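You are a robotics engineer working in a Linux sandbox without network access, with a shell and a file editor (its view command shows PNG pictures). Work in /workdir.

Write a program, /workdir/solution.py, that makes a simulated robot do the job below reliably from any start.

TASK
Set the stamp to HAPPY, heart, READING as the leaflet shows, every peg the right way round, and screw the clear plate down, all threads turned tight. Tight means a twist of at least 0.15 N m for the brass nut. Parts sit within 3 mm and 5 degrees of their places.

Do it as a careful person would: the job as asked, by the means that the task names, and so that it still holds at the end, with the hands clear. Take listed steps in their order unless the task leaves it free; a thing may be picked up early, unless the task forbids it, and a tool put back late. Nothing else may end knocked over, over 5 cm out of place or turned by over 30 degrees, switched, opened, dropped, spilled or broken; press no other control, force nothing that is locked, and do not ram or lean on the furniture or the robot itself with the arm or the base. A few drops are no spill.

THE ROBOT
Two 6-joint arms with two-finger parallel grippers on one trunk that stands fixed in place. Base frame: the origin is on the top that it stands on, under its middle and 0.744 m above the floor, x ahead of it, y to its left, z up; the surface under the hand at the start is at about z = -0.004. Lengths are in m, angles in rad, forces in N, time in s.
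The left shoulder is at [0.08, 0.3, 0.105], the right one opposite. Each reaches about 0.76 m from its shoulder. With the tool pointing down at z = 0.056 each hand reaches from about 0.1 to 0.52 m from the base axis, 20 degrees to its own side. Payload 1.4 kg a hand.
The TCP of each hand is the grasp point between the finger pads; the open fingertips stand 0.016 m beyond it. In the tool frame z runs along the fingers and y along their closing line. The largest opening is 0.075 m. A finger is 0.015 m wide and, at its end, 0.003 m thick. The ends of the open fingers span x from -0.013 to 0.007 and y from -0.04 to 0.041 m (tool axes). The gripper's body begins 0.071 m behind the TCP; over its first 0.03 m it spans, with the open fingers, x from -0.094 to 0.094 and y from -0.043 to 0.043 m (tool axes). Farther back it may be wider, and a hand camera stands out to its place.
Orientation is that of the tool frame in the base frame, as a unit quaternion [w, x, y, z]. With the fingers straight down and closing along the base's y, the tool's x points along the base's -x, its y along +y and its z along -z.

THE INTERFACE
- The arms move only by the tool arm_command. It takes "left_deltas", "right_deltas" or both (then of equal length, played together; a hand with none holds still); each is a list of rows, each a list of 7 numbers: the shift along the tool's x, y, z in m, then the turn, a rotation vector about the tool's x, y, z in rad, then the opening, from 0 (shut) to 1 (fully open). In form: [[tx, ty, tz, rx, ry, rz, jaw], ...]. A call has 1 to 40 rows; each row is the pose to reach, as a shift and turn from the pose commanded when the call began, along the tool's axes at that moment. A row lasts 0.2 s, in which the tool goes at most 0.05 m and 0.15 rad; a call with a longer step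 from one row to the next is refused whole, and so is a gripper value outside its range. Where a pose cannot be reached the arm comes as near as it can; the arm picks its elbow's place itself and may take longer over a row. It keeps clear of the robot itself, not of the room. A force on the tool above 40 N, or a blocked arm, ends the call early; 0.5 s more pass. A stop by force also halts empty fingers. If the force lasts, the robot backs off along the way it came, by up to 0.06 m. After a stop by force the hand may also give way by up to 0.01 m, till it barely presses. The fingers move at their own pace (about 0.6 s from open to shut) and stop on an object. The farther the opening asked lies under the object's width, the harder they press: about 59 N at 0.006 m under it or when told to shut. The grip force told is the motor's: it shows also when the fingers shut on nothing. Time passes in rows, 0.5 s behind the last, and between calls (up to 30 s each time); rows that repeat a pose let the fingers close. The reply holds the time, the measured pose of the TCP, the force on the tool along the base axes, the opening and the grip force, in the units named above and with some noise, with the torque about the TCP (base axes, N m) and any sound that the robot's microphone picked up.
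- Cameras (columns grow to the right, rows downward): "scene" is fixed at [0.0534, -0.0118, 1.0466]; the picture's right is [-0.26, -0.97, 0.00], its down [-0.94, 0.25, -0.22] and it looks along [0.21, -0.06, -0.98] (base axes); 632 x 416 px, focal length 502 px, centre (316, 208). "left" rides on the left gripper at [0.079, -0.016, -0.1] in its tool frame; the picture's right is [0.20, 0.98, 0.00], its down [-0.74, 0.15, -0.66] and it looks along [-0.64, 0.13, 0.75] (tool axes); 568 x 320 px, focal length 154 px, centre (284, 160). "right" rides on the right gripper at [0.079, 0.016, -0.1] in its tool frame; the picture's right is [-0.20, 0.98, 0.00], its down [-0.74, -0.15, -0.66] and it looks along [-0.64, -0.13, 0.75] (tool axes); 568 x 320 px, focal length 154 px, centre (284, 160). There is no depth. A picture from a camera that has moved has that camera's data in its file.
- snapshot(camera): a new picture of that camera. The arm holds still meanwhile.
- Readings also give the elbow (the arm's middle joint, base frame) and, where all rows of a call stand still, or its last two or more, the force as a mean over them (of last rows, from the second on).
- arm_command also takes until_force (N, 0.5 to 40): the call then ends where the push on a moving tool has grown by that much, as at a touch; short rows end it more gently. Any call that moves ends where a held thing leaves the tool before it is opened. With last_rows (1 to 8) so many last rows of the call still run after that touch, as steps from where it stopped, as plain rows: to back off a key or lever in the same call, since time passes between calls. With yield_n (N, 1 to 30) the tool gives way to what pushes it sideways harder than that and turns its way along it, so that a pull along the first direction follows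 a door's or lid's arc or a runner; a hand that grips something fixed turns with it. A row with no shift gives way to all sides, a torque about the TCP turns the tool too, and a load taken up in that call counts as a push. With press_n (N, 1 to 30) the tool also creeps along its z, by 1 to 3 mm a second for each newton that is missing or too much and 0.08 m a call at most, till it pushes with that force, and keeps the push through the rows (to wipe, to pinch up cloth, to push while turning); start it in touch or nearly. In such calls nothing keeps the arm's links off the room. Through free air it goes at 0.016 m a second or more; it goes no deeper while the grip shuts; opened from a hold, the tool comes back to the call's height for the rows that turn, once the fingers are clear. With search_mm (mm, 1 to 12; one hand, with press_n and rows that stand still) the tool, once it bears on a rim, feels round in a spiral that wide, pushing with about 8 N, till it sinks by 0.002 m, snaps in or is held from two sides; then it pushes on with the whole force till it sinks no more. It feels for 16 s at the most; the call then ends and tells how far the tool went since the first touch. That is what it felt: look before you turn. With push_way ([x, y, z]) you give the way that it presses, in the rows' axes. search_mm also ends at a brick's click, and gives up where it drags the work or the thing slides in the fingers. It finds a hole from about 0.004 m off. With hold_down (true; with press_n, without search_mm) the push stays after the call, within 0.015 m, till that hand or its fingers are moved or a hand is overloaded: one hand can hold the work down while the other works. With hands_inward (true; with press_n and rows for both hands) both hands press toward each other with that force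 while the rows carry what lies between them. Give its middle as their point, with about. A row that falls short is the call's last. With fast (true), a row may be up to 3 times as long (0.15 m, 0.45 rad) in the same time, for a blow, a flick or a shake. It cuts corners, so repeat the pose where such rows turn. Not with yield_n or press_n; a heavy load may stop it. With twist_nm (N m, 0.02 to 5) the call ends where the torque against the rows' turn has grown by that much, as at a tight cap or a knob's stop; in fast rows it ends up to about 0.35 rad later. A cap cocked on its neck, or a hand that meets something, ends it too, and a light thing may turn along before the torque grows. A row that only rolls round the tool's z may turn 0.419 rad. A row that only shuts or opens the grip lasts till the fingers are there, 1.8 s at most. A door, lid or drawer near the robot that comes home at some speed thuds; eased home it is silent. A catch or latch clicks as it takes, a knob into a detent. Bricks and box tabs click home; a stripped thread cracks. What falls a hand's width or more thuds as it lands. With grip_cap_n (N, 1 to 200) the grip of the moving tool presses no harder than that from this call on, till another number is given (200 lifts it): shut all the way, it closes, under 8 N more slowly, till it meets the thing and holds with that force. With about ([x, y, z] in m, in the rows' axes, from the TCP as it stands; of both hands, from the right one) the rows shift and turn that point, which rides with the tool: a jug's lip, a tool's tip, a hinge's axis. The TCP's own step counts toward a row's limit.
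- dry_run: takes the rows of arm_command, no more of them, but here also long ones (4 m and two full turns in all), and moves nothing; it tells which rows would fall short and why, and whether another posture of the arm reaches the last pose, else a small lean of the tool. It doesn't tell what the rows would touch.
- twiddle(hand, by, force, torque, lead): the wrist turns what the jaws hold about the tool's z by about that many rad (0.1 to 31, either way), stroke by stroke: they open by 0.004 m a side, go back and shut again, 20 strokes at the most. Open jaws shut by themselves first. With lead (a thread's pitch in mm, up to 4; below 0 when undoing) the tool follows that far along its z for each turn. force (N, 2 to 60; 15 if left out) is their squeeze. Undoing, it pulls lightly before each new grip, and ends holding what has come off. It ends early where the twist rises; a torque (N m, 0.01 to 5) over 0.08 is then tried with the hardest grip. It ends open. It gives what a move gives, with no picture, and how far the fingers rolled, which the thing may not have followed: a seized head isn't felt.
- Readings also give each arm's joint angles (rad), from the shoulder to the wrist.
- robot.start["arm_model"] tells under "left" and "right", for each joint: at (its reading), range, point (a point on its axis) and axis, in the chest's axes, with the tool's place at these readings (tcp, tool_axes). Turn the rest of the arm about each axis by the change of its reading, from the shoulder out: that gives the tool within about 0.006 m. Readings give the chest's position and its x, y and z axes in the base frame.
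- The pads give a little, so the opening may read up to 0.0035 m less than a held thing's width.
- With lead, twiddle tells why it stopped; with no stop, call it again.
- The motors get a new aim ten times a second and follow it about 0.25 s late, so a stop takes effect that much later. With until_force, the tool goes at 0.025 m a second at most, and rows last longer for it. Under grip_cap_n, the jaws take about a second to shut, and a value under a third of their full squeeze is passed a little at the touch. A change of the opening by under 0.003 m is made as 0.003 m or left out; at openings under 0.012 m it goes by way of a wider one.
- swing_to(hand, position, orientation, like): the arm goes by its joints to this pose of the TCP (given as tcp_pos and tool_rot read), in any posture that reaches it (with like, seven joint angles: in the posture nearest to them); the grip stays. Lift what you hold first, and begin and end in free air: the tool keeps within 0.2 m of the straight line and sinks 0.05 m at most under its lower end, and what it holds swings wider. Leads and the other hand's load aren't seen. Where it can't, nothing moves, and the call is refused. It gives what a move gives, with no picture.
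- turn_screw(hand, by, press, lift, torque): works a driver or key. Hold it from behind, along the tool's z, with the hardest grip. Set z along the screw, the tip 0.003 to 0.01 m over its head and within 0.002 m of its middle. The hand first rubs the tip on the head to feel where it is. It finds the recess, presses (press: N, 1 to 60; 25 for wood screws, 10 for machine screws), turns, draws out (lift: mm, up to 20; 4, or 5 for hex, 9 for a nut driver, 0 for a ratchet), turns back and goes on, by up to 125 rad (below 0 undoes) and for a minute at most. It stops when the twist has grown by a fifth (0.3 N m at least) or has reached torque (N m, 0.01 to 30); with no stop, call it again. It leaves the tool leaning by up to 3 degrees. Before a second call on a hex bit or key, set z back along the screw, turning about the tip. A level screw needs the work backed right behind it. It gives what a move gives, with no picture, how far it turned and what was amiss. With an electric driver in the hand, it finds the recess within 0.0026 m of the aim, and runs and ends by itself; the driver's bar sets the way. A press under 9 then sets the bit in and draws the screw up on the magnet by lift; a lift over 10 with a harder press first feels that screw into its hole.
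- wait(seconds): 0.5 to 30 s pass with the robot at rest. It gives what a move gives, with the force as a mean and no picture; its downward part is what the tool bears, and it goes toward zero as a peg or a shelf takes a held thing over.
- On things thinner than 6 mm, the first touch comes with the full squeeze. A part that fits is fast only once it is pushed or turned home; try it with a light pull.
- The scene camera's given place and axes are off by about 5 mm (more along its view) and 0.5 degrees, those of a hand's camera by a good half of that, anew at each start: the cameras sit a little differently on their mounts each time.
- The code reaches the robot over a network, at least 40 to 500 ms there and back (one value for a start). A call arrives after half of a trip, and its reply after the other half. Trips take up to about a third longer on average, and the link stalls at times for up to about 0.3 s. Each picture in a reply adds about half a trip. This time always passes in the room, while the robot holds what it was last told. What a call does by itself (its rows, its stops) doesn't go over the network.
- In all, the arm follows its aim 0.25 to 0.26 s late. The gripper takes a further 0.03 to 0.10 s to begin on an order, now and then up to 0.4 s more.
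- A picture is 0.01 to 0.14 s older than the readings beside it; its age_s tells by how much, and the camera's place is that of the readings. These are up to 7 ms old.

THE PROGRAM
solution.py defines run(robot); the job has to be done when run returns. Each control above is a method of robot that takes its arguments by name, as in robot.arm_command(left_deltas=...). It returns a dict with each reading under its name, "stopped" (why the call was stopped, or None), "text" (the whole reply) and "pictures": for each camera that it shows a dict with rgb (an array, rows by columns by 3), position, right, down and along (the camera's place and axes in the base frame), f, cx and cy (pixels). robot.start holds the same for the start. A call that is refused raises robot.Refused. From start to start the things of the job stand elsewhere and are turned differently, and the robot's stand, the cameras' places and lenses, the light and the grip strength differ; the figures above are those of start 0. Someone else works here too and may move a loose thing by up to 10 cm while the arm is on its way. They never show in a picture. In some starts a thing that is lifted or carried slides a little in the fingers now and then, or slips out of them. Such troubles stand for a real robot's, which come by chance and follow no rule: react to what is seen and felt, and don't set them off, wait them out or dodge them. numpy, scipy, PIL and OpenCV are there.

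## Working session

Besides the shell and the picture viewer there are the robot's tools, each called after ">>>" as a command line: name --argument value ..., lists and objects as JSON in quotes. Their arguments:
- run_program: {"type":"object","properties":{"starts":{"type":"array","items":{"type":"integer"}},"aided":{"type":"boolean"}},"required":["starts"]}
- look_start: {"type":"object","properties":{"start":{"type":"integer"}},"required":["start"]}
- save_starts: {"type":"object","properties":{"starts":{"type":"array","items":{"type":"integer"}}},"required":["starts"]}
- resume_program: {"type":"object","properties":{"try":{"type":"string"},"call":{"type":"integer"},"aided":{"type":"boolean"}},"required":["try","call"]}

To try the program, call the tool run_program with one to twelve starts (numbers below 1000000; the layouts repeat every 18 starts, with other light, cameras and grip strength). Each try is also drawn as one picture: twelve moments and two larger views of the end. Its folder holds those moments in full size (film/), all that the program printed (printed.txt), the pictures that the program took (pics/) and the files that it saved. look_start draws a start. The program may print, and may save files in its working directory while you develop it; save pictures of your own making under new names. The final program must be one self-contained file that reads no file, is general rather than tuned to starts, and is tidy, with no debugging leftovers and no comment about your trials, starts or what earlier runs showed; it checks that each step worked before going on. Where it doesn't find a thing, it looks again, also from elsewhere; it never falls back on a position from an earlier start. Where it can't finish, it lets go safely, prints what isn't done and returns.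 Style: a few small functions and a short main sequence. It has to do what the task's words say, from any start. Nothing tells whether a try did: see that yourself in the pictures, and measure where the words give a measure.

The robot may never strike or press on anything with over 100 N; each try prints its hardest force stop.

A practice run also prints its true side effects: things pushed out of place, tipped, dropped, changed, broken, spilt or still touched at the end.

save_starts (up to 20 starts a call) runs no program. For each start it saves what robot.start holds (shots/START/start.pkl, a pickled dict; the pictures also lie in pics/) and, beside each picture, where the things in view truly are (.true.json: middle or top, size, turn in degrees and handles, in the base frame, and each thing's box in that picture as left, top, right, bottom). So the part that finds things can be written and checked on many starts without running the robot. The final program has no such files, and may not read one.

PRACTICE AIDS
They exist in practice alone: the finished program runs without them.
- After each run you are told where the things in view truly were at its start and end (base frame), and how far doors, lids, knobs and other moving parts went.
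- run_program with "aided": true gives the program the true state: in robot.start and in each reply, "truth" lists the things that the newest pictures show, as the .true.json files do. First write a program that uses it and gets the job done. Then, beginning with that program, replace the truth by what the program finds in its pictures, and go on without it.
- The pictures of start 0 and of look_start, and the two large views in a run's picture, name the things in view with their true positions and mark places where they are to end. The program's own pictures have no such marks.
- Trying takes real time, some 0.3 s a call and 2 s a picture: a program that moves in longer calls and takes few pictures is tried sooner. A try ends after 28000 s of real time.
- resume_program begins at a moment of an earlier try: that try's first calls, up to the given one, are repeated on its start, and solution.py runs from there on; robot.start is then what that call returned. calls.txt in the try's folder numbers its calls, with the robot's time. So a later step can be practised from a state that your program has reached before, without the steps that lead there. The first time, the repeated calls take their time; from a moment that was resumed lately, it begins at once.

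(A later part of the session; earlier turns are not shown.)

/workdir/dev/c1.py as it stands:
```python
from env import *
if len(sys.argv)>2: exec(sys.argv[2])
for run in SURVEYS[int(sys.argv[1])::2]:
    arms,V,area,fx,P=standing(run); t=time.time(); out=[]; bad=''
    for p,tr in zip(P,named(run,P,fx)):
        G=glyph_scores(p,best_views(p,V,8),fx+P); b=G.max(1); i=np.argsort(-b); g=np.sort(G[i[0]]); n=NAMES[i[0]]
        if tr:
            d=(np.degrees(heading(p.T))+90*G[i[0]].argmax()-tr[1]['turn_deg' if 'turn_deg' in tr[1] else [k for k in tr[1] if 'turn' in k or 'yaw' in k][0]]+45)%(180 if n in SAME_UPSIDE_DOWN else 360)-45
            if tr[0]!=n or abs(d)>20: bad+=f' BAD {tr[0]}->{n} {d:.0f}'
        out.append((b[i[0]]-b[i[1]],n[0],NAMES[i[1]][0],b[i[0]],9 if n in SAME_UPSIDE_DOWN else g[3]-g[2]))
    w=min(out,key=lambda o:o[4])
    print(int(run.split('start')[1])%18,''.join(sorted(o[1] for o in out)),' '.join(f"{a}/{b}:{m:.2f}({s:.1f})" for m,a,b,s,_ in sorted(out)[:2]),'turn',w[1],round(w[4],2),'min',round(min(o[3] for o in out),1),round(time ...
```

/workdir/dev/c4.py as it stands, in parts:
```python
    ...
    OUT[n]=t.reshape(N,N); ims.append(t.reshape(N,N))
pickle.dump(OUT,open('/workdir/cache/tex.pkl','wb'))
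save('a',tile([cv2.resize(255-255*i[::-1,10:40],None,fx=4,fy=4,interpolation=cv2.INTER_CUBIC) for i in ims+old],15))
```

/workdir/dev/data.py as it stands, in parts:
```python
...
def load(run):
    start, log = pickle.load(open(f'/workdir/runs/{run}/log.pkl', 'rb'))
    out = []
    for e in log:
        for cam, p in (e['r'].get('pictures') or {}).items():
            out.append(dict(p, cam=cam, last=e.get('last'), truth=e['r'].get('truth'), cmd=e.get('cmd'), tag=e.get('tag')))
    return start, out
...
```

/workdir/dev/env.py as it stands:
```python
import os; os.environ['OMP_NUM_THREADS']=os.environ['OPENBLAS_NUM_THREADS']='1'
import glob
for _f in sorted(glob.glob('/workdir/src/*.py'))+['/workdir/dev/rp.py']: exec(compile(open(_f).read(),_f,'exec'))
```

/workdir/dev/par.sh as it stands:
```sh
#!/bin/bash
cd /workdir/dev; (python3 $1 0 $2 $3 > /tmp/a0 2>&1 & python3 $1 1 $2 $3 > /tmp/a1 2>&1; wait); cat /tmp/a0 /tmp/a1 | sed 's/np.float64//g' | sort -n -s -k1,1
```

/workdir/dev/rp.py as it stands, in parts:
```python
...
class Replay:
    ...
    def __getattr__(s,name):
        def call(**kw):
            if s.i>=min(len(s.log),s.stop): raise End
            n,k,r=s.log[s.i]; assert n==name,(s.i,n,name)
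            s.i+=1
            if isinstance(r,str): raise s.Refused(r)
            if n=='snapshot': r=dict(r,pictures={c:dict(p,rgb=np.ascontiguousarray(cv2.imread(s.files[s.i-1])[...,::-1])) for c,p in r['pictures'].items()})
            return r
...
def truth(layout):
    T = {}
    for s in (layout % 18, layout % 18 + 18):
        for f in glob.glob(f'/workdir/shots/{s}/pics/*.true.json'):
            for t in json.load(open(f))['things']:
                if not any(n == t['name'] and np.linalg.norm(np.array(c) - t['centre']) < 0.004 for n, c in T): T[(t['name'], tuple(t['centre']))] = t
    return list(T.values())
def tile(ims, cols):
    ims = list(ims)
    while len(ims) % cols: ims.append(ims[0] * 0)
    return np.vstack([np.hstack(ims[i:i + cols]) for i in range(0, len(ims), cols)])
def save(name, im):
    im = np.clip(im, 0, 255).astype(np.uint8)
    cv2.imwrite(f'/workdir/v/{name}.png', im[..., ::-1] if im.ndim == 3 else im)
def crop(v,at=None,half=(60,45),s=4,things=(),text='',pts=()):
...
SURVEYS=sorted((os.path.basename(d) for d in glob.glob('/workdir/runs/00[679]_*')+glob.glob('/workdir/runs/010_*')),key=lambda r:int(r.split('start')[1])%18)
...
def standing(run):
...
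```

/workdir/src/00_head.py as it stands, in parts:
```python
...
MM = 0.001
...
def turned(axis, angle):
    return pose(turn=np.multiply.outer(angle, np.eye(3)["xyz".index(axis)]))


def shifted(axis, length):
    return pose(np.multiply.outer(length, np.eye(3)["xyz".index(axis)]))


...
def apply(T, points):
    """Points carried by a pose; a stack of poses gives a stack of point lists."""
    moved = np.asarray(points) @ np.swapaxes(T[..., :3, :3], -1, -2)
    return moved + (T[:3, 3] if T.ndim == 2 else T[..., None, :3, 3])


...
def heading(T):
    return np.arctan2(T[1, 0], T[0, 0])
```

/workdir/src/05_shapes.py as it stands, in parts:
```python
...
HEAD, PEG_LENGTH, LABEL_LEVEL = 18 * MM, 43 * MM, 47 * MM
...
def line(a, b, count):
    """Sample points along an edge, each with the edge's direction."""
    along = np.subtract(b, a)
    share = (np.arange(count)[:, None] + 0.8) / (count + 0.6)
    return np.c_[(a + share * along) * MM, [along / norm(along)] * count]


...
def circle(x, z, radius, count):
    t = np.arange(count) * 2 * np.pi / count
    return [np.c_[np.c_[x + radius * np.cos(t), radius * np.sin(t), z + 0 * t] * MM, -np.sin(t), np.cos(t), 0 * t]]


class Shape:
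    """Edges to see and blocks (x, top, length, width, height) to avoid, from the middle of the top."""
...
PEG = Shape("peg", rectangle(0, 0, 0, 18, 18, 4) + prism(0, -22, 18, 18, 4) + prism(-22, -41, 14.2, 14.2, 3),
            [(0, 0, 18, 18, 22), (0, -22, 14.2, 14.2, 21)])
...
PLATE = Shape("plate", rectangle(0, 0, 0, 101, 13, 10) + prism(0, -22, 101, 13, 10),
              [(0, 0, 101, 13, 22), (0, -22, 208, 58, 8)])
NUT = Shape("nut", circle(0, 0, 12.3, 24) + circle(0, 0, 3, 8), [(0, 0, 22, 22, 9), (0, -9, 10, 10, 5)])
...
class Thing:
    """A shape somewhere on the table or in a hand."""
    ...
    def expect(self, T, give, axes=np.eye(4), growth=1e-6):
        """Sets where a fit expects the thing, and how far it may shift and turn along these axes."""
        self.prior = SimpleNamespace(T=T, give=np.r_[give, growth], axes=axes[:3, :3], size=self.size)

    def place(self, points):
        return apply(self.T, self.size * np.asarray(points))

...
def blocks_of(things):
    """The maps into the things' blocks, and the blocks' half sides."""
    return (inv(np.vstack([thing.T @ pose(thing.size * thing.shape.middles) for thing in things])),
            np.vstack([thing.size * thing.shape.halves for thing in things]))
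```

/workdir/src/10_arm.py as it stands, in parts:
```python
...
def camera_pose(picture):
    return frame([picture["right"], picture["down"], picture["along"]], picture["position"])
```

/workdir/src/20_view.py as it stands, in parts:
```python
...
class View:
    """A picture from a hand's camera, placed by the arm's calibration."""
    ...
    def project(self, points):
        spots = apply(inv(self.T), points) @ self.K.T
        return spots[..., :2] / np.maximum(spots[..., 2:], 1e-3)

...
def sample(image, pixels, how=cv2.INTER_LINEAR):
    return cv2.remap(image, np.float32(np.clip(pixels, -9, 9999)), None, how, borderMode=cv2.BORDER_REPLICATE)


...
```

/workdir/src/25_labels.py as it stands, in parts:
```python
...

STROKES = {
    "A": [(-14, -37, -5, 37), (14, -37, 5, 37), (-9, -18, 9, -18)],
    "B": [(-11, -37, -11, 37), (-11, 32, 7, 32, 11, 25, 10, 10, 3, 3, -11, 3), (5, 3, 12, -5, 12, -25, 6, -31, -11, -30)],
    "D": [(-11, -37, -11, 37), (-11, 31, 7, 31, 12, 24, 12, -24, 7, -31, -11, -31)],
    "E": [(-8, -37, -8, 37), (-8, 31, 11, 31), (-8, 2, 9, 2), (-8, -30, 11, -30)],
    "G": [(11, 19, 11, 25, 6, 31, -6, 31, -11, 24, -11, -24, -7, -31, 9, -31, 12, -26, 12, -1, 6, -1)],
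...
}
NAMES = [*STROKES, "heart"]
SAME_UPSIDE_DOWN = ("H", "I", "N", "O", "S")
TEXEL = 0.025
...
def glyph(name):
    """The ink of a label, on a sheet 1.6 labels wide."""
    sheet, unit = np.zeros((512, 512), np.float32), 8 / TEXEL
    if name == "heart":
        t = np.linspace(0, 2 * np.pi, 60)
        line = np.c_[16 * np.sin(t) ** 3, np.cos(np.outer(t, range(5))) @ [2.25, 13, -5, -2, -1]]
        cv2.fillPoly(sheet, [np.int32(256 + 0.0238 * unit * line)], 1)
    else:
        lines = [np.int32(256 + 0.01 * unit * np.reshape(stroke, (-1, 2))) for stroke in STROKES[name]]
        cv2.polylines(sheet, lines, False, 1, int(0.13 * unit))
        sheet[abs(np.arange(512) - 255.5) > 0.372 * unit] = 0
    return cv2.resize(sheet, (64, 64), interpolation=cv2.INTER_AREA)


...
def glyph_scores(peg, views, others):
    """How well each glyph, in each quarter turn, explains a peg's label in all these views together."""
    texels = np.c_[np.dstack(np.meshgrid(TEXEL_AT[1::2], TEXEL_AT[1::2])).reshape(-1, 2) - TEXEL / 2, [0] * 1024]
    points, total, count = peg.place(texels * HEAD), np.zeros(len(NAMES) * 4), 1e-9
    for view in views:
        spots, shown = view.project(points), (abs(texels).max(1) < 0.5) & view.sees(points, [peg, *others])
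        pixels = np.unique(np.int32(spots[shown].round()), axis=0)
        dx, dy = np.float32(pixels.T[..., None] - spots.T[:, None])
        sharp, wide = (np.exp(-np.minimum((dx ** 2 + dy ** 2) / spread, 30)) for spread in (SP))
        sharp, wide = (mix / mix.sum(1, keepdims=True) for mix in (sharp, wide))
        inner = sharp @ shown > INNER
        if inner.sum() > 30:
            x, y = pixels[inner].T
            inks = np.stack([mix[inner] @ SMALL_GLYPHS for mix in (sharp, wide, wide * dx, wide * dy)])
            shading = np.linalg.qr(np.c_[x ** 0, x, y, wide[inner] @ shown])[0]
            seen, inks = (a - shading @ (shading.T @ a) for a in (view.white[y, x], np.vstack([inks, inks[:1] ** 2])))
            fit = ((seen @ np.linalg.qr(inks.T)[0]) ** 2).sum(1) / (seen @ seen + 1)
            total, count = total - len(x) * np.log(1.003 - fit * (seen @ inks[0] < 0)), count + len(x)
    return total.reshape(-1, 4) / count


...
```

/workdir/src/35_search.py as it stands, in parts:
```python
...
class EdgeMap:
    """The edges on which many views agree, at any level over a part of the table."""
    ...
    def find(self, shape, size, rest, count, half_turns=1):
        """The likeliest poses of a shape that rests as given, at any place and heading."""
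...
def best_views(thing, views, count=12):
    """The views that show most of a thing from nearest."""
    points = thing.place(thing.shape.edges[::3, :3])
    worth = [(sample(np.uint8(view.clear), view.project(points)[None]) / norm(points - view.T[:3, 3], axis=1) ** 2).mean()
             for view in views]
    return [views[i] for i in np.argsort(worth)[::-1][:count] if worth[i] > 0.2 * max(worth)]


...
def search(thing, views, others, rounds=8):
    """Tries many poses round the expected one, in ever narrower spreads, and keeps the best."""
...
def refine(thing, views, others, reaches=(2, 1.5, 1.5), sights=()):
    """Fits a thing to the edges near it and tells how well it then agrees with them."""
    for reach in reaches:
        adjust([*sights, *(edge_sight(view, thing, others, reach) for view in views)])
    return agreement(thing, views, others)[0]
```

View /workdir/v/a.png

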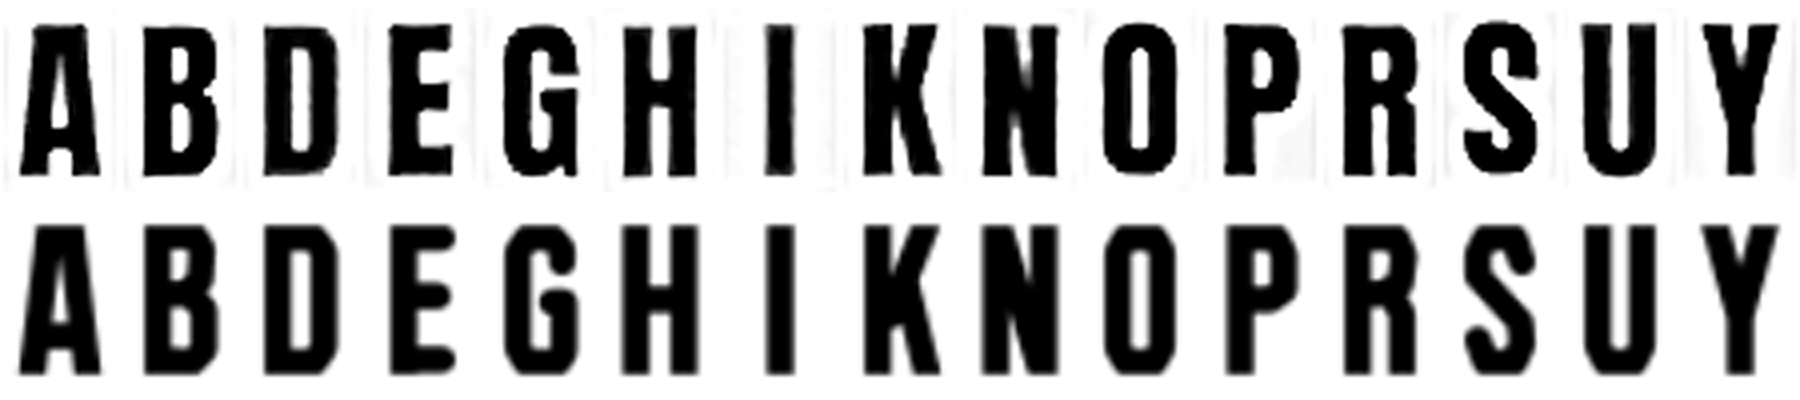

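```bash
cd /workdir/dev; cat > c5.py <<'EOF'
from env import *
T=pickle.load(open('/workdir/cache/tex.pkl','rb')); lines=[]
import textwrap
for n,t in T.items():
    if n in 'HINO': t=(t+t[::-1,::-1])/2 if n!='H' else t
    if n in 'AHIOUY': t=(t+t[:,::-1])/2
    big=cv2.resize(t,(1000,1000),interpolation=cv2.INTER_CUBIC)>0.5
    cs=[c for c in cv2.findContours(np.uint8(big),cv2.RETR_LIST,cv2.CHAIN_APPROX_NONE)[0] if len(c)>100]
    P=[np.int32(((cv2.approxPolyDP(c,17,True)[:,0]-499.5)/10).round()) for c in cs[::-1]]
    want=cv2.GaussianBlur(cv2.resize(np.float32(big),(100,100),interpolation=cv2.INTER_AREA),(0,0),1.5)
    def err():
        s=np.zeros((800,800),np.uint8); cv2.fillPoly(s,[np.int32(2*(399.5+8*p)) for p in P],255,shift=1)
        return ((cv2.GaussianBlur(np.float32(cv2.resize(s,(100,100),interpolation=cv2.INTER_AREA))/255,(0,0),1.5)-want)**2).sum()
    e=err()
    for _ in range(5):
        for p in P:
            for i in range(len(p)):
                for d in product((-1,0,1),repeat=2):
                    p[i]+=d; f=err()
                    if f<e: e=f
                    else: p[i]-=d
    lines.append(f'    "{n}": "'+'; '.join(' '.join(f'{x},{y}' for x,y in p) for p in P)+'",')
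s=open('/workdir/src/25_labels.py').read()
a=s.index('STROKES = {'); b=s.index('NAMES =')
def wrap(l):
    if len(l)<=120: return l
    i=l.rfind(' ',0,118); return l[:i+1]+'"\n         "'+l[i+1:]
s=s[:a]+'# The outlines of the letters, in hundredths of a label.\nOUTLINES = {\n'+'\n'.join(map(wrap,lines))+'\n}\n'+s[b:]
a=s.index('        lines = [np.int32(256'); b=s.index('    return cv2.resize(sheet, (64')
s=s[:a]+'''        loops = [0.01 * np.int32([point.split(",") for point in loop.split()]) for loop in OUTLINES[name].split(";")]
    sheet = cv2.fillPoly(np.zeros((512, 512), np.float32), [np.int32(511 + 16 * loop / TEXEL) for loop in loops], 1, shift=1)
'''+s[b:]
s=s.replace('[*STROKES','[*OUTLINES').replace('    sheet, unit = np.zeros((512, 512), np.float32), 8 / TEXEL\n','')
s=s.replace('''        line = np.c_[16 * np.sin(t) ** 3, np.cos(np.outer(t, range(5))) @ [2.25, 13, -5, -2, -1]]
        cv2.fillPoly(sheet, [np.int32(256 + 0.0238 * unit * line)], 1)
''','''        loops = [0.0238 * np.c_[16 * np.sin(t) ** 3, np.cos(np.outer(t, range(5))) @ [2.25, 13, -5, -2, -1]]]
''')
open('/workdir/src/25_labels.py','w').write(s)
EOF
python3 c5.py; ./par.sh c1.py
```

```text
0 ABDGHIKNOPPRSUYh O/D:0.39(3.4) D/O:0.53(3.7) turn D 0.81 min 3.3 2 
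1 AABDGHIKNOPPRSUYh D/O:0.21(3.2) O/D:0.26(3.3) turn D 0.47 min 3.1 2 
2 AABDEGHIKNOPPRSUYh D/O:0.37(3.2) H/N:0.40(2.9) turn D 0.63 min 2.3 2 
3 AABDEGHKNOPPRSUYh O/D:0.32(3.3) R/B:0.38(2.8) turn R 0.67 min 2.8 2 
4 AABDEGHIKNOPPRSUYh O/D:0.35(3.3) D/O:0.36(3.1) turn D 0.5 min 3.1 2 
5 AABDEGHIKNOPPRSUYh D/O:0.41(3.5) O/D:0.41(3.4) turn D 0.76 min 3.1 2 
6 AABDGHIKOPPRSUY O/D:0.11(3.3) R/K:0.21(3.4) turn R 0.74 min 3.3 2 
7 AABDGIKOPPRSUYh D/O:0.36(3.6) O/D:0.41(3.3) turn D 0.68 min 2.9 2 
8 AABDEHIKNOPPRSUYh O/D:0.34(3.1) D/O:0.44(3.2) turn D 0.7 min 2.9 2 
9 AABDEHIKNOPPRSUYh O/D:0.34(3.2) D/O:0.63(3.8) turn D 0.88 min 3.1 2 
10 AABDEGHIKNOPPRSUYh D/O:0.33(3.2) O/D:0.36(3.3) turn D 0.58 min 3.0 2 
11 AABDEGHIKOPPRSUYh D/O:0.02(2.7) O/D:0.24(3.0) turn D 0.31 min 2.7 2 
12 AABDEGHIKNOPPRSUYh H/N:0.10(3.5) D/O:0.24(3.9) turn D 0.63 min 3.5 2 
13 AABDEHIKOPPRSUYh O/D:0.24(3.6) D/O:0.43(3.6) turn D 0.65 min 3.3 2 
14 AABDEGHIKNOPRSUYh O/D:0.34(3.3) G/D:0.67(3.0) turn G 0.97 min 3.0 2 
15 AABDEGHIKNOPPRSUYh O/D:0.26(3.5) D/O:0.39(3.9) turn D 0.69 min 3.3 2 
16 AABDEGHIKOPPRSUYh D/O:0.38(3.5) O/D:0.43(3.9) turn D 0.62 min 3.0 2 
17 AABDEGHIKNOPPRSUYh D/O:0.40(3.8) O/D:0.43(3.5) turn D 0.64 min 3.1 2 
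```

```bash
cd /workdir; sed -i 's/for spread in (SP))/for spread in (0.8, 2.6))/; s/> INNER/> 0.95/; /^SP=/d' src/25_labels.py; cd dev; cat > c6.py <<'EOF'
from env import *
def inside(t,things):
    into,half=blocks_of(things); return (abs(apply(into,t.place(t.shape.middles)))<half[:,None]+0.002).all(-1).any()
ims=[]
for run in SURVEYS[int(sys.argv[1])::2]:
    arms,V,area,fx,P=standing(run); k=fx[0].size; t=time.time(); out=[]
    if len(P)==18 and int(run.split('start')[1])%18 not in(4,15): continue
    E=EdgeMap(V,area.min(0),area.max(0)); known=fx+P; tried=[]
    for s,T in sorted((c for lv in (0,MAT_TOP) for c in E.find(PEG,k,shifted('z',(lv+HEAD/2)*k)@turned('y',np.pi/2),30,2)),key=lambda c:-c[0]):
        p=Thing(PEG,T,k)
        if inside(p,known+tried) or len(tried)>7: continue
        tried.append(p); p.expect(T,[0.002,0.002,0.002,0.08,0.08,0.1]); W=best_views(p,V,10)
        search(p,W,known,4); a=refine(p,W,known)
        G=glyph_scores(p,best_views(p,V,20),known)
        out.append((a,s,G.max(),NAMES[G.max(1).argmax()][0],p))
    out.sort(key=lambda o:-o[0]); L=int(run.split('start')[1])%18
    ims+=[crop(best_views(o[4],V)[0],o[4].middle,(30,25),3,[o[4]],f'{L} {o[0]:.2f}') for o in out[:19-len(P)]]
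    print(L,18-len(P),' '.join(f"{a*100:.0f}/{s*100:.0f}/{n}{g:.1f}" for a,s,g,n,p in out[:5]),round(time.time()-t))
save('a'+sys.argv[1],tile(ims,8))
EOF
./par.sh c6.py; cat > j.sh <<'EOF'
python3 -c "
import cv2,numpy as np
cv2.imwrite('/workdir/v/a.png',np.vstack([cv2.imread(f'/workdir/v/a{i}.png') for i in (0,1)]))"
EOF
sh j.sh
```

```text
0 2 54/75/E2.7 54/71/A3.5 3
1 1 52/62/E2.9 2
3 1 57/72/Y2.2 40/32/A0.0 22/29/A1.8 3
4 0  2
6 3 48/58/E2.1 46/55/K3.0 46/68/h3.4 22/29/Y0.3 4
7 3 53/57/A0.0 46/56/E2.6 46/53/N2.2 29/29/Y0.1 4
8 1 53/69/G2.0 3
9 1 61/78/G3.1 28/29/K0.2 21/30/P1.0 4
11 1 50/51/N2.4 20/28/A0.0 3
13 2 52/61/G2.2 44/51/A0.0 2
14 1 58/74/P3.2 29/36/K1.5 27/32/A0.0 20/32/A0.0 4
15 0 18/30/B0.5 2
16 1 53/63/N4.0 2
```

View /workdir/v/a.png

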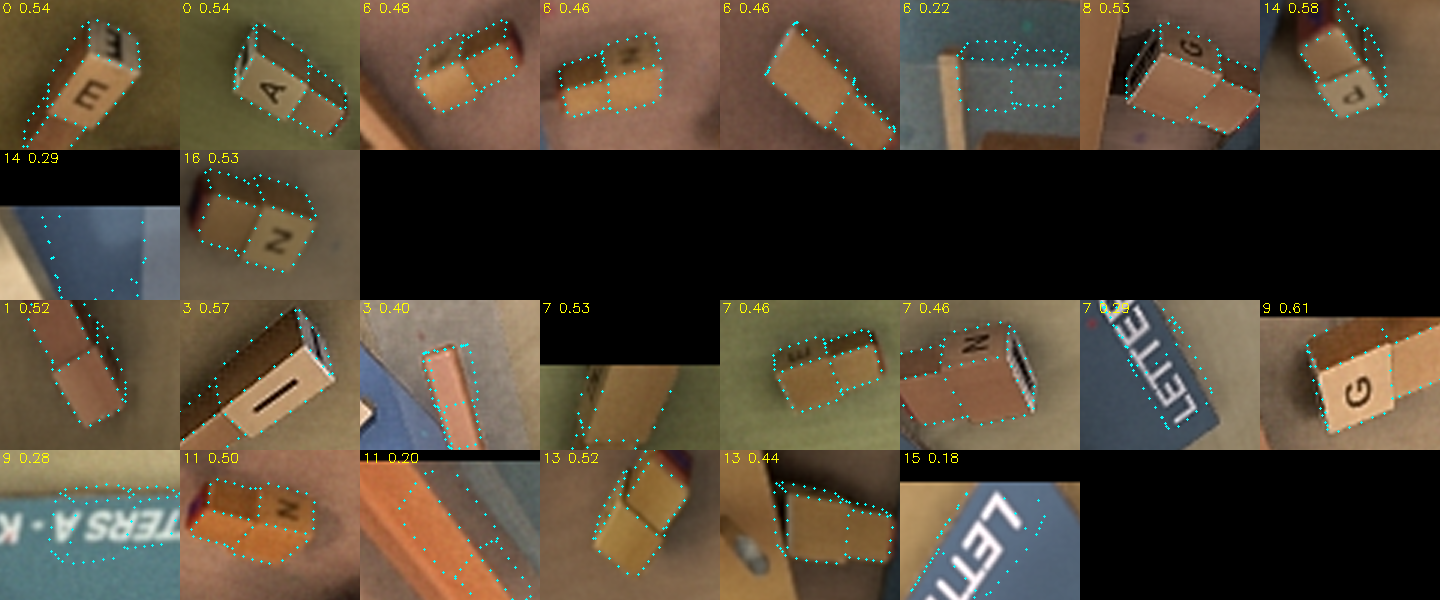

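```bash
cd /workdir/dev; cat > c7.py <<'EOF'
from env import *
def inside(t,things):
    into,half=blocks_of(things); return (abs(apply(into,t.place(t.shape.middles[:1])))<half[:,None]+0.002).all(-1).any()
ims=[]
for run in SURVEYS[int(sys.argv[1])::2]:
    arms,V,area,fx,P=standing(run); k=fx[0].size; t=time.time(); L=int(run.split('start')[1])%18; txt=''
    E=EdgeMap(V,area.min(0)-0.05,area.max(0)+0.05); known=fx+P
    for shape,levels,give,n,ht in (PLATE,(30,36,42,48),[0.003,0.003,0.004,0.2,0.1,0.04],1,1),(NUT,(14,20,26),[0.002,0.002,0.003,0.4,0.4,1e-4],2,0.01):
      tried=[]; out=[]
      for s,T in sorted((c for lv in levels for c in E.find(shape,k,shifted('z',lv*MM*k),30,ht)),key=lambda c:-c[0]):
        p=Thing(shape,T,k)
        if inside(p,known+tried) or len(tried)>9: continue
        tried.append(p); p.expect(T,give,T); W=best_views(p,V,10)
        search(p,W,known); a=refine(p,W,known)
        out.append((a,s,len(tried),p))
      out.sort(key=lambda o:-o[0])
      ims+=[crop(best_views(o[3],V)[1],o[3].middle,*(((30,25),2) if n==2 else ((80,50),1)),[o[3]],f'{L} {o[0]:.2f}') for o in out[:n]]
      txt+=' | '+' '.join(f"{a*100:.0f}/{s*100:.0f}#{i} t{np.degrees(np.arccos(p.T[2,2])):.0f} z{p.T[2,3]/k*1000:.0f}" for a,s,i,p in out[:n+1])
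    print(L,txt,round(time.time()-t))
save('a'+sys.argv[1],tile([np.hstack(ims[i:i+3]) for i in range(0,len(ims),3)],3))
EOF
./par.sh c7.py; sh j.sh
```

```text
0  | 64/71#1 t1 z48 38/38#7 t36 z44 | 62/30#5 t2 z19 62/61#1 t2 z19 46/23#6 t37 z15 10
1  | 52/58#1 t2 z35 38/45#2 t1 z49 | 67/29#3 t2 z19 67/74#1 t2 z19 57/58#2 t3 z19 9
2  | 58/62#1 t1 z48 37/40#2 t0 z49 | 50/42#2 t3 z19 50/56#1 t3 z19 50/37#3 t37 z15 9
3  | 62/48#1 t6 z39 37/31#6 t5 z44 | 69/77#1 t1 z20 60/60#2 t1 z20 37/20#7 t26 z18 9
4  | 54/41#1 t3 z34 36/30#8 t16 z35 | 59/63#2 t2 z20 58/66#1 t4 z19 37/15#8 t26 z28 9
5  | 63/68#1 t1 z48 42/31#8 t33 z54 | 72/75#1 t3 z20 64/67#2 t3 z19 26/17#5 t37 z17 9
6  | 59/62#1 t1 z48 36/49#2 t2 z49 | 68/52#2 t3 z20 68/69#1 t3 z20 52/50#3 t2 z18 9
7  | 66/73#1 t0 z48 34/45#3 t0 z49 | 65/72#1 t4 z20 55/47#2 t39 z15 53/28#3 t44 z16 9
8  | 59/46#1 t6 z47 31/28#9 t5 z45 | 70/70#1 t2 z19 70/36#4 t2 z19 67/68#2 t2 z19 10
9  | 61/47#1 t20 z40 34/31#6 t2 z25 | 72/79#1 t2 z19 69/63#2 t3 z20 44/40#3 t10 z18 10
10  | 59/63#1 t0 z48 38/45#2 t0 z49 | 61/67#1 t3 z19 61/36#4 t3 z19 60/41#3 t2 z18 9
11  | 34/41#1 t1 z49 34/38#5 t5 z49 | 70/72#1 t2 z20 52/49#2 t3 z20 42/24#3 t41 z23 9
12  | 57/38#2 t6 z33 56/32#5 t6 z33 | 71/72#1 t3 z19 55/31#3 t3 z13 55/54#2 t3 z13 9
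13  | 54/60#1 t3 z48 41/51#2 t1 z49 | 62/71#1 t1 z19 62/50#3 t1 z19 55/55#2 t3 z19 9
14  | 61/69#1 t2 z48 37/48#3 t1 z49 | 70/69#1 t3 z20 65/63#2 t1 z19 65/34#3 t1 z19 9
15  | 59/60#1 t0 z48 36/49#2 t1 z49 | 57/26#2 t2 z19 55/64#1 t2 z19 45/18#7 t27 z-0 10
16  | 56/38#1 t8 z44 31/32#5 t11 z39 | 66/67#2 t2 z20 65/70#1 t1 z20 43/17#5 t39 z25 9
17  | 55/47#1 t12 z44 32/37#2 t1 z48 | 63/68#1 t3 z19 46/19#4 t45 z-1 33/22#3 t18 z26 9
```

View /workdir/v/a.png

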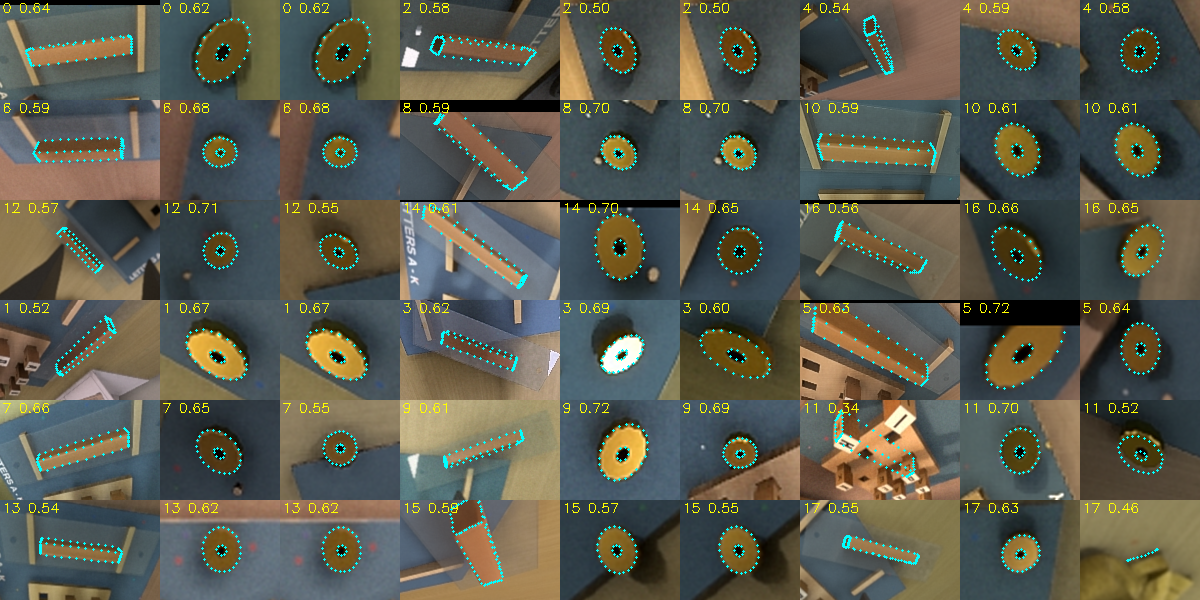

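```bash
cd /workdir/dev; cat >> rp.py <<'EOF'
def mosaic(V,level,x=(0.05,0.7),y=(-0.75,0.75),cell=0.001,things=()):
    P=np.dstack([*np.meshgrid(np.arange(x[1],x[0],-cell),np.arange(y[1],y[0],-cell),indexing='ij')]); sh=P.shape[:2]
    P=np.c_[P.reshape(-1,2),[level]*(sh[0]*sh[1])]; S=0;W=1e-9
    for v in V:
        u=v.project(P).reshape(*sh,2); w=(sample(np.uint8(v.clear),u)/norm(P-v.T[:3,3],axis=1).reshape(sh)**8)[...,None]
        S=S+w*sample(v.rgb,u); W=W+w
    im=np.uint8(S/W)
    for t in things:
        for p in t.place(t.shape.edges[:,:3]): cv2.circle(im,(int((y[1]-p[1])/cell),int((x[1]-p[0])/cell)),1,(0,255,255),-1)
    return im
EOF
cat > c2.py <<'EOF'
from env import *
rows=[]
for run in ['009_start29','009_start35']:
    arms,V,area,fx,P=standing(run)
    print([(t['name'],t['centre']) for t in truth(int(run[-2:])) if 'peg' not in t['name']])
    rows.append(mosaic(V,0.02))
save('a',np.vstack(rows))
EOF
python3 c2.py
```

```text
[('stamp holder', [0.371, 0.048, 0.025]), ('press plate', [0.482, 0.435, 0.016]), ('brass nut', [0.199, -0.234, 0.006])]
[('stamp holder', [0.361, 0.027, 0.027]), ('press plate', [0.334, 0.435, 0.025]), ('brass nut', [0.511, -0.169, 0.006])]
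```

View /workdir/v/a.png

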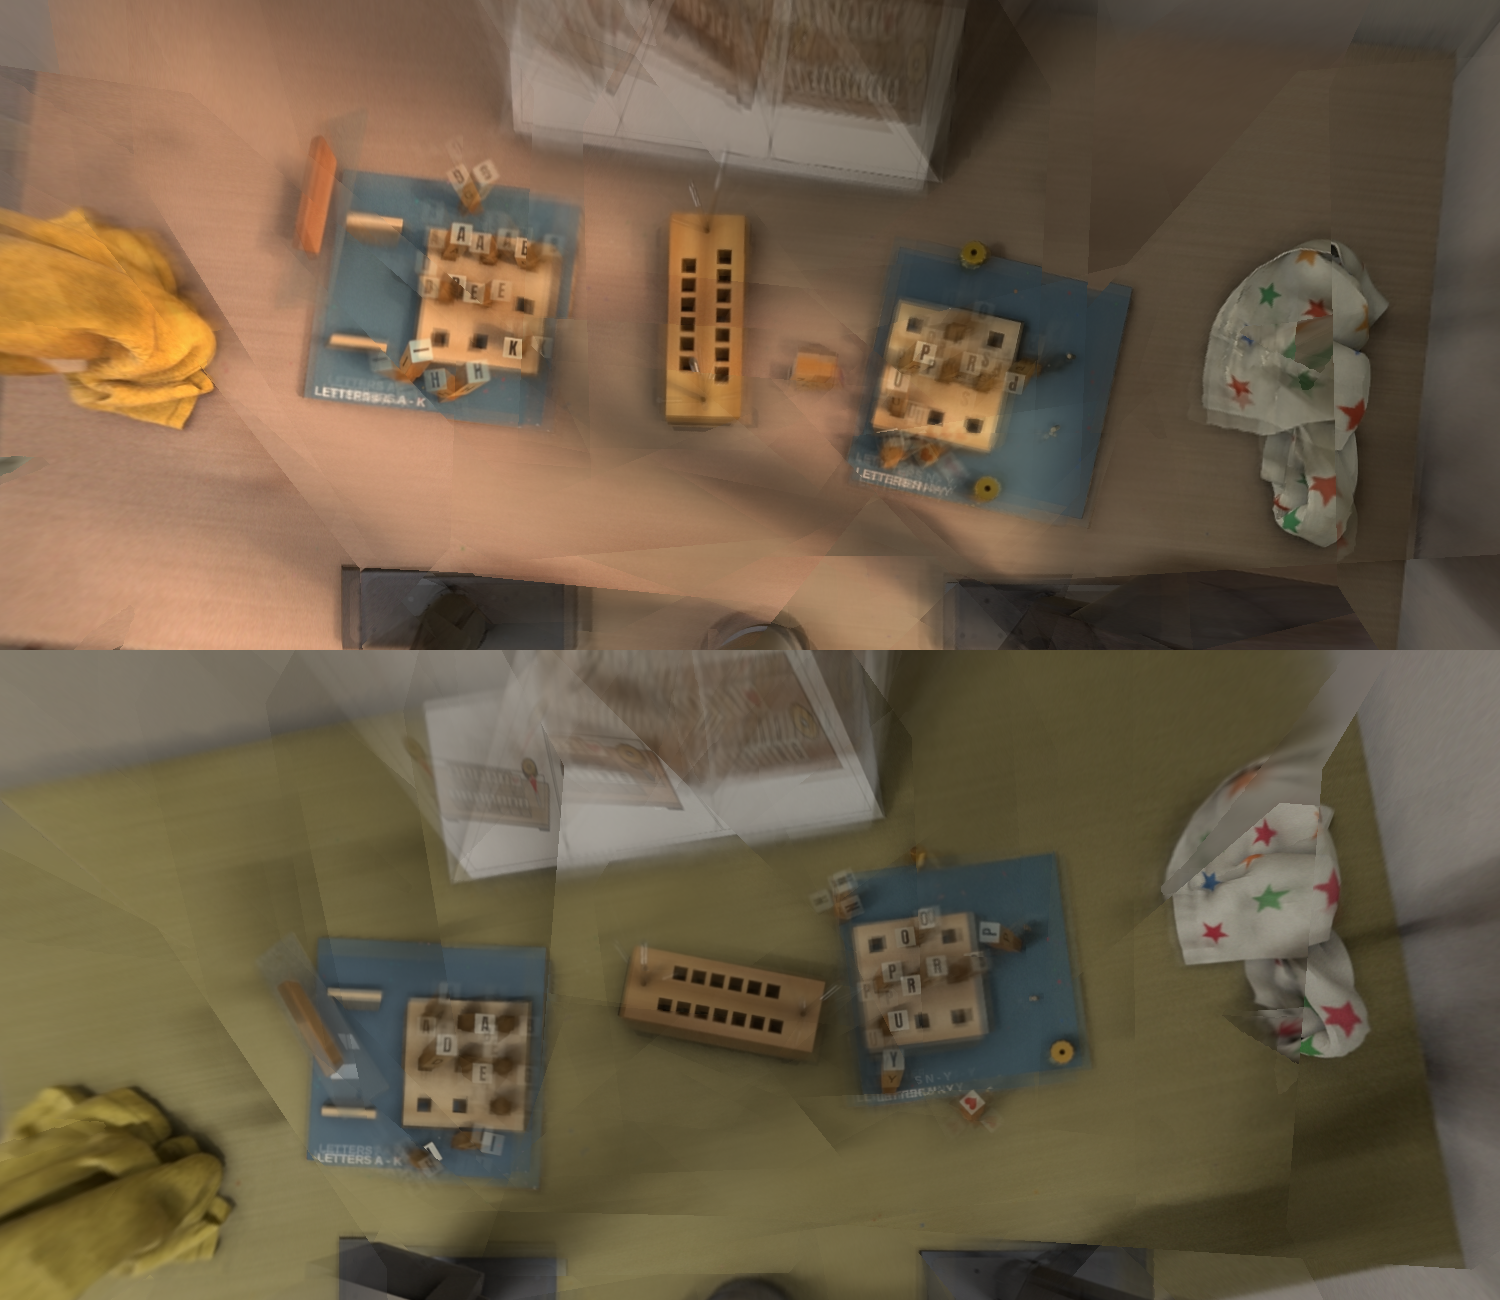

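```bash
cd /workdir/dev; cat > c2.py <<'EOF'
from env import *
LEAF=Shape('leaflet',[line([0,-200,0],[0,200,0],50)],[(0,0,1,1,1)])
ims=[]
for run in ['009_start29','009_start35','009_start22','009_start32']:
    arms,V,area,fx,P=standing(run)
    E=EdgeMap(V,[0.38,-0.6],[0.75,0.5]); C=E.find(LEAF,1,np.eye(4),3); s,T=C[0]
    if T[0,0]<0: T=T@turned('z',np.pi)
    def tex(lean,h=0.12,views=V,w=0.2):
        g=np.dstack(np.meshgrid(np.arange(h,0,-0.002),np.arange(w,-w,-0.002),indexing='ij')); sh=g.shape[:2]; g=g.reshape(-1,2)
        X=apply(T@turned('y',lean),np.c_[0*g[:,0],g[:,1],g[:,0]]); S=0;W=1e-9
        for v in views:
            u=v.project(X).reshape(*sh,2); m=sample(np.uint8(v.clear),u)*1.0; S=S+m*sample(v.white,u); W=W+m
        return S/W,W
    sc=[(lambda t,W:np.mean(abs(cv2.Laplacian(t,-1))[cv2.erode(np.uint8(W>5),np.ones((3,3)))>0]))(*tex(np.radians(a))) for a in range(0,50,2)]
    lean=2*np.argmax(sc); print(run,[round(float(c[0]),2) for c in C],T[:2,3],np.degrees(heading(T)),lean)
    R=Replay(run); pic=dict(R.start['pictures']['scene'],rgb=cv2.imread(glob.glob(R.dir+'/pics/*scene.png')[0])[...,::-1].copy())
    sv=View(arms[0],pic); sv.T=camera_pose(pic); sv.__dict__['clear']=np.pad(np.ones(sv.size[::-1]-4),2)>0
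    ims.append(np.vstack([tex(np.radians(lean),0.2,V,0.3)[0],tex(np.radians(lean),0.5,[sv],0.3)[0]]))
save('a',np.hstack(ims))
EOF
python3 c2.py
```

```text
009_start29 [0.57, 0.53, 0.28] [0.5606 0.0256] -8.046888244368693 26
009_start35 [0.73, 0.73, 0.33] [0.5181 0.0756] 8.874999316413724 26
009_start22 [0.62, 0.6, 0.55] [ 0.4831 -0.1369] -2.5000136716042616 26
009_start32 [0.75, 0.38, 0.37] [0.4531 0.1181] 0.0 26
```

View /workdir/v/a.png

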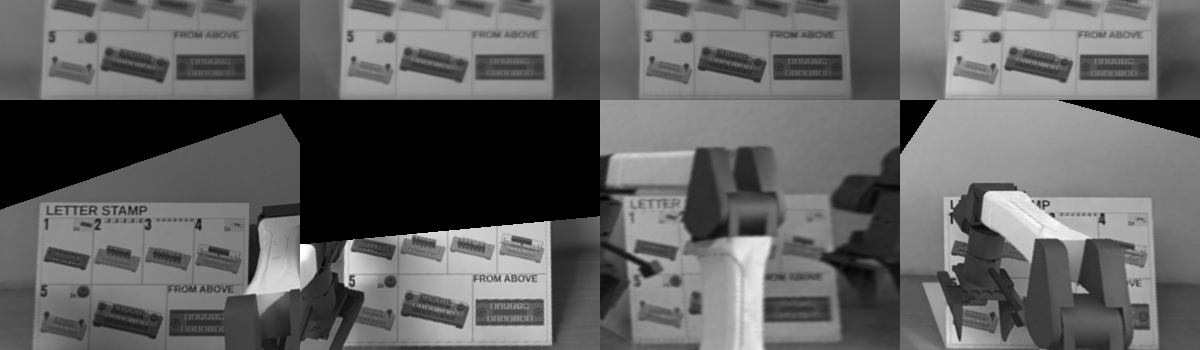

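```bash
cd /workdir/dev; cat > c2.py <<'EOF'
from env import *
S=np.zeros((2,2,600,600,3))
g=np.dstack(np.meshgrid(np.arange(150,-150,-0.5),np.arange(150,-150,-0.5),indexing='ij')).reshape(-1,2)
for run in SURVEYS[::2]:
    arms,V,area,fx,P=standing(run)
    for i,r in enumerate(sorted(fx[1:],key=lambda r:-r.T[1,3])):
        T=r.T@turned('z',np.pi/2)
        if T[0,0]<0: T=T@turned('z',np.pi)
        for j,lv in enumerate((-11,0)):
            X=apply(T,np.c_[g+[0,45-90*i],lv+0*g[:,0]]*MM*r.size); A=0;W=1e-9
            for v in best_views(r,V,14):
                u=v.project(X).reshape(600,600,2); w=(sample(np.uint8(v.clear),u)/norm(X-v.T[:3,3],axis=1).reshape(600,600)**4)[...,None]; A=A+w*sample(v.rgb,u); W=W+w
            S[j,i]+=A/W/9
save('a',tile(S.reshape(4,600,600,3),2)*1.5)
EOF
python3 c2.py
```

```text
(no output)
```

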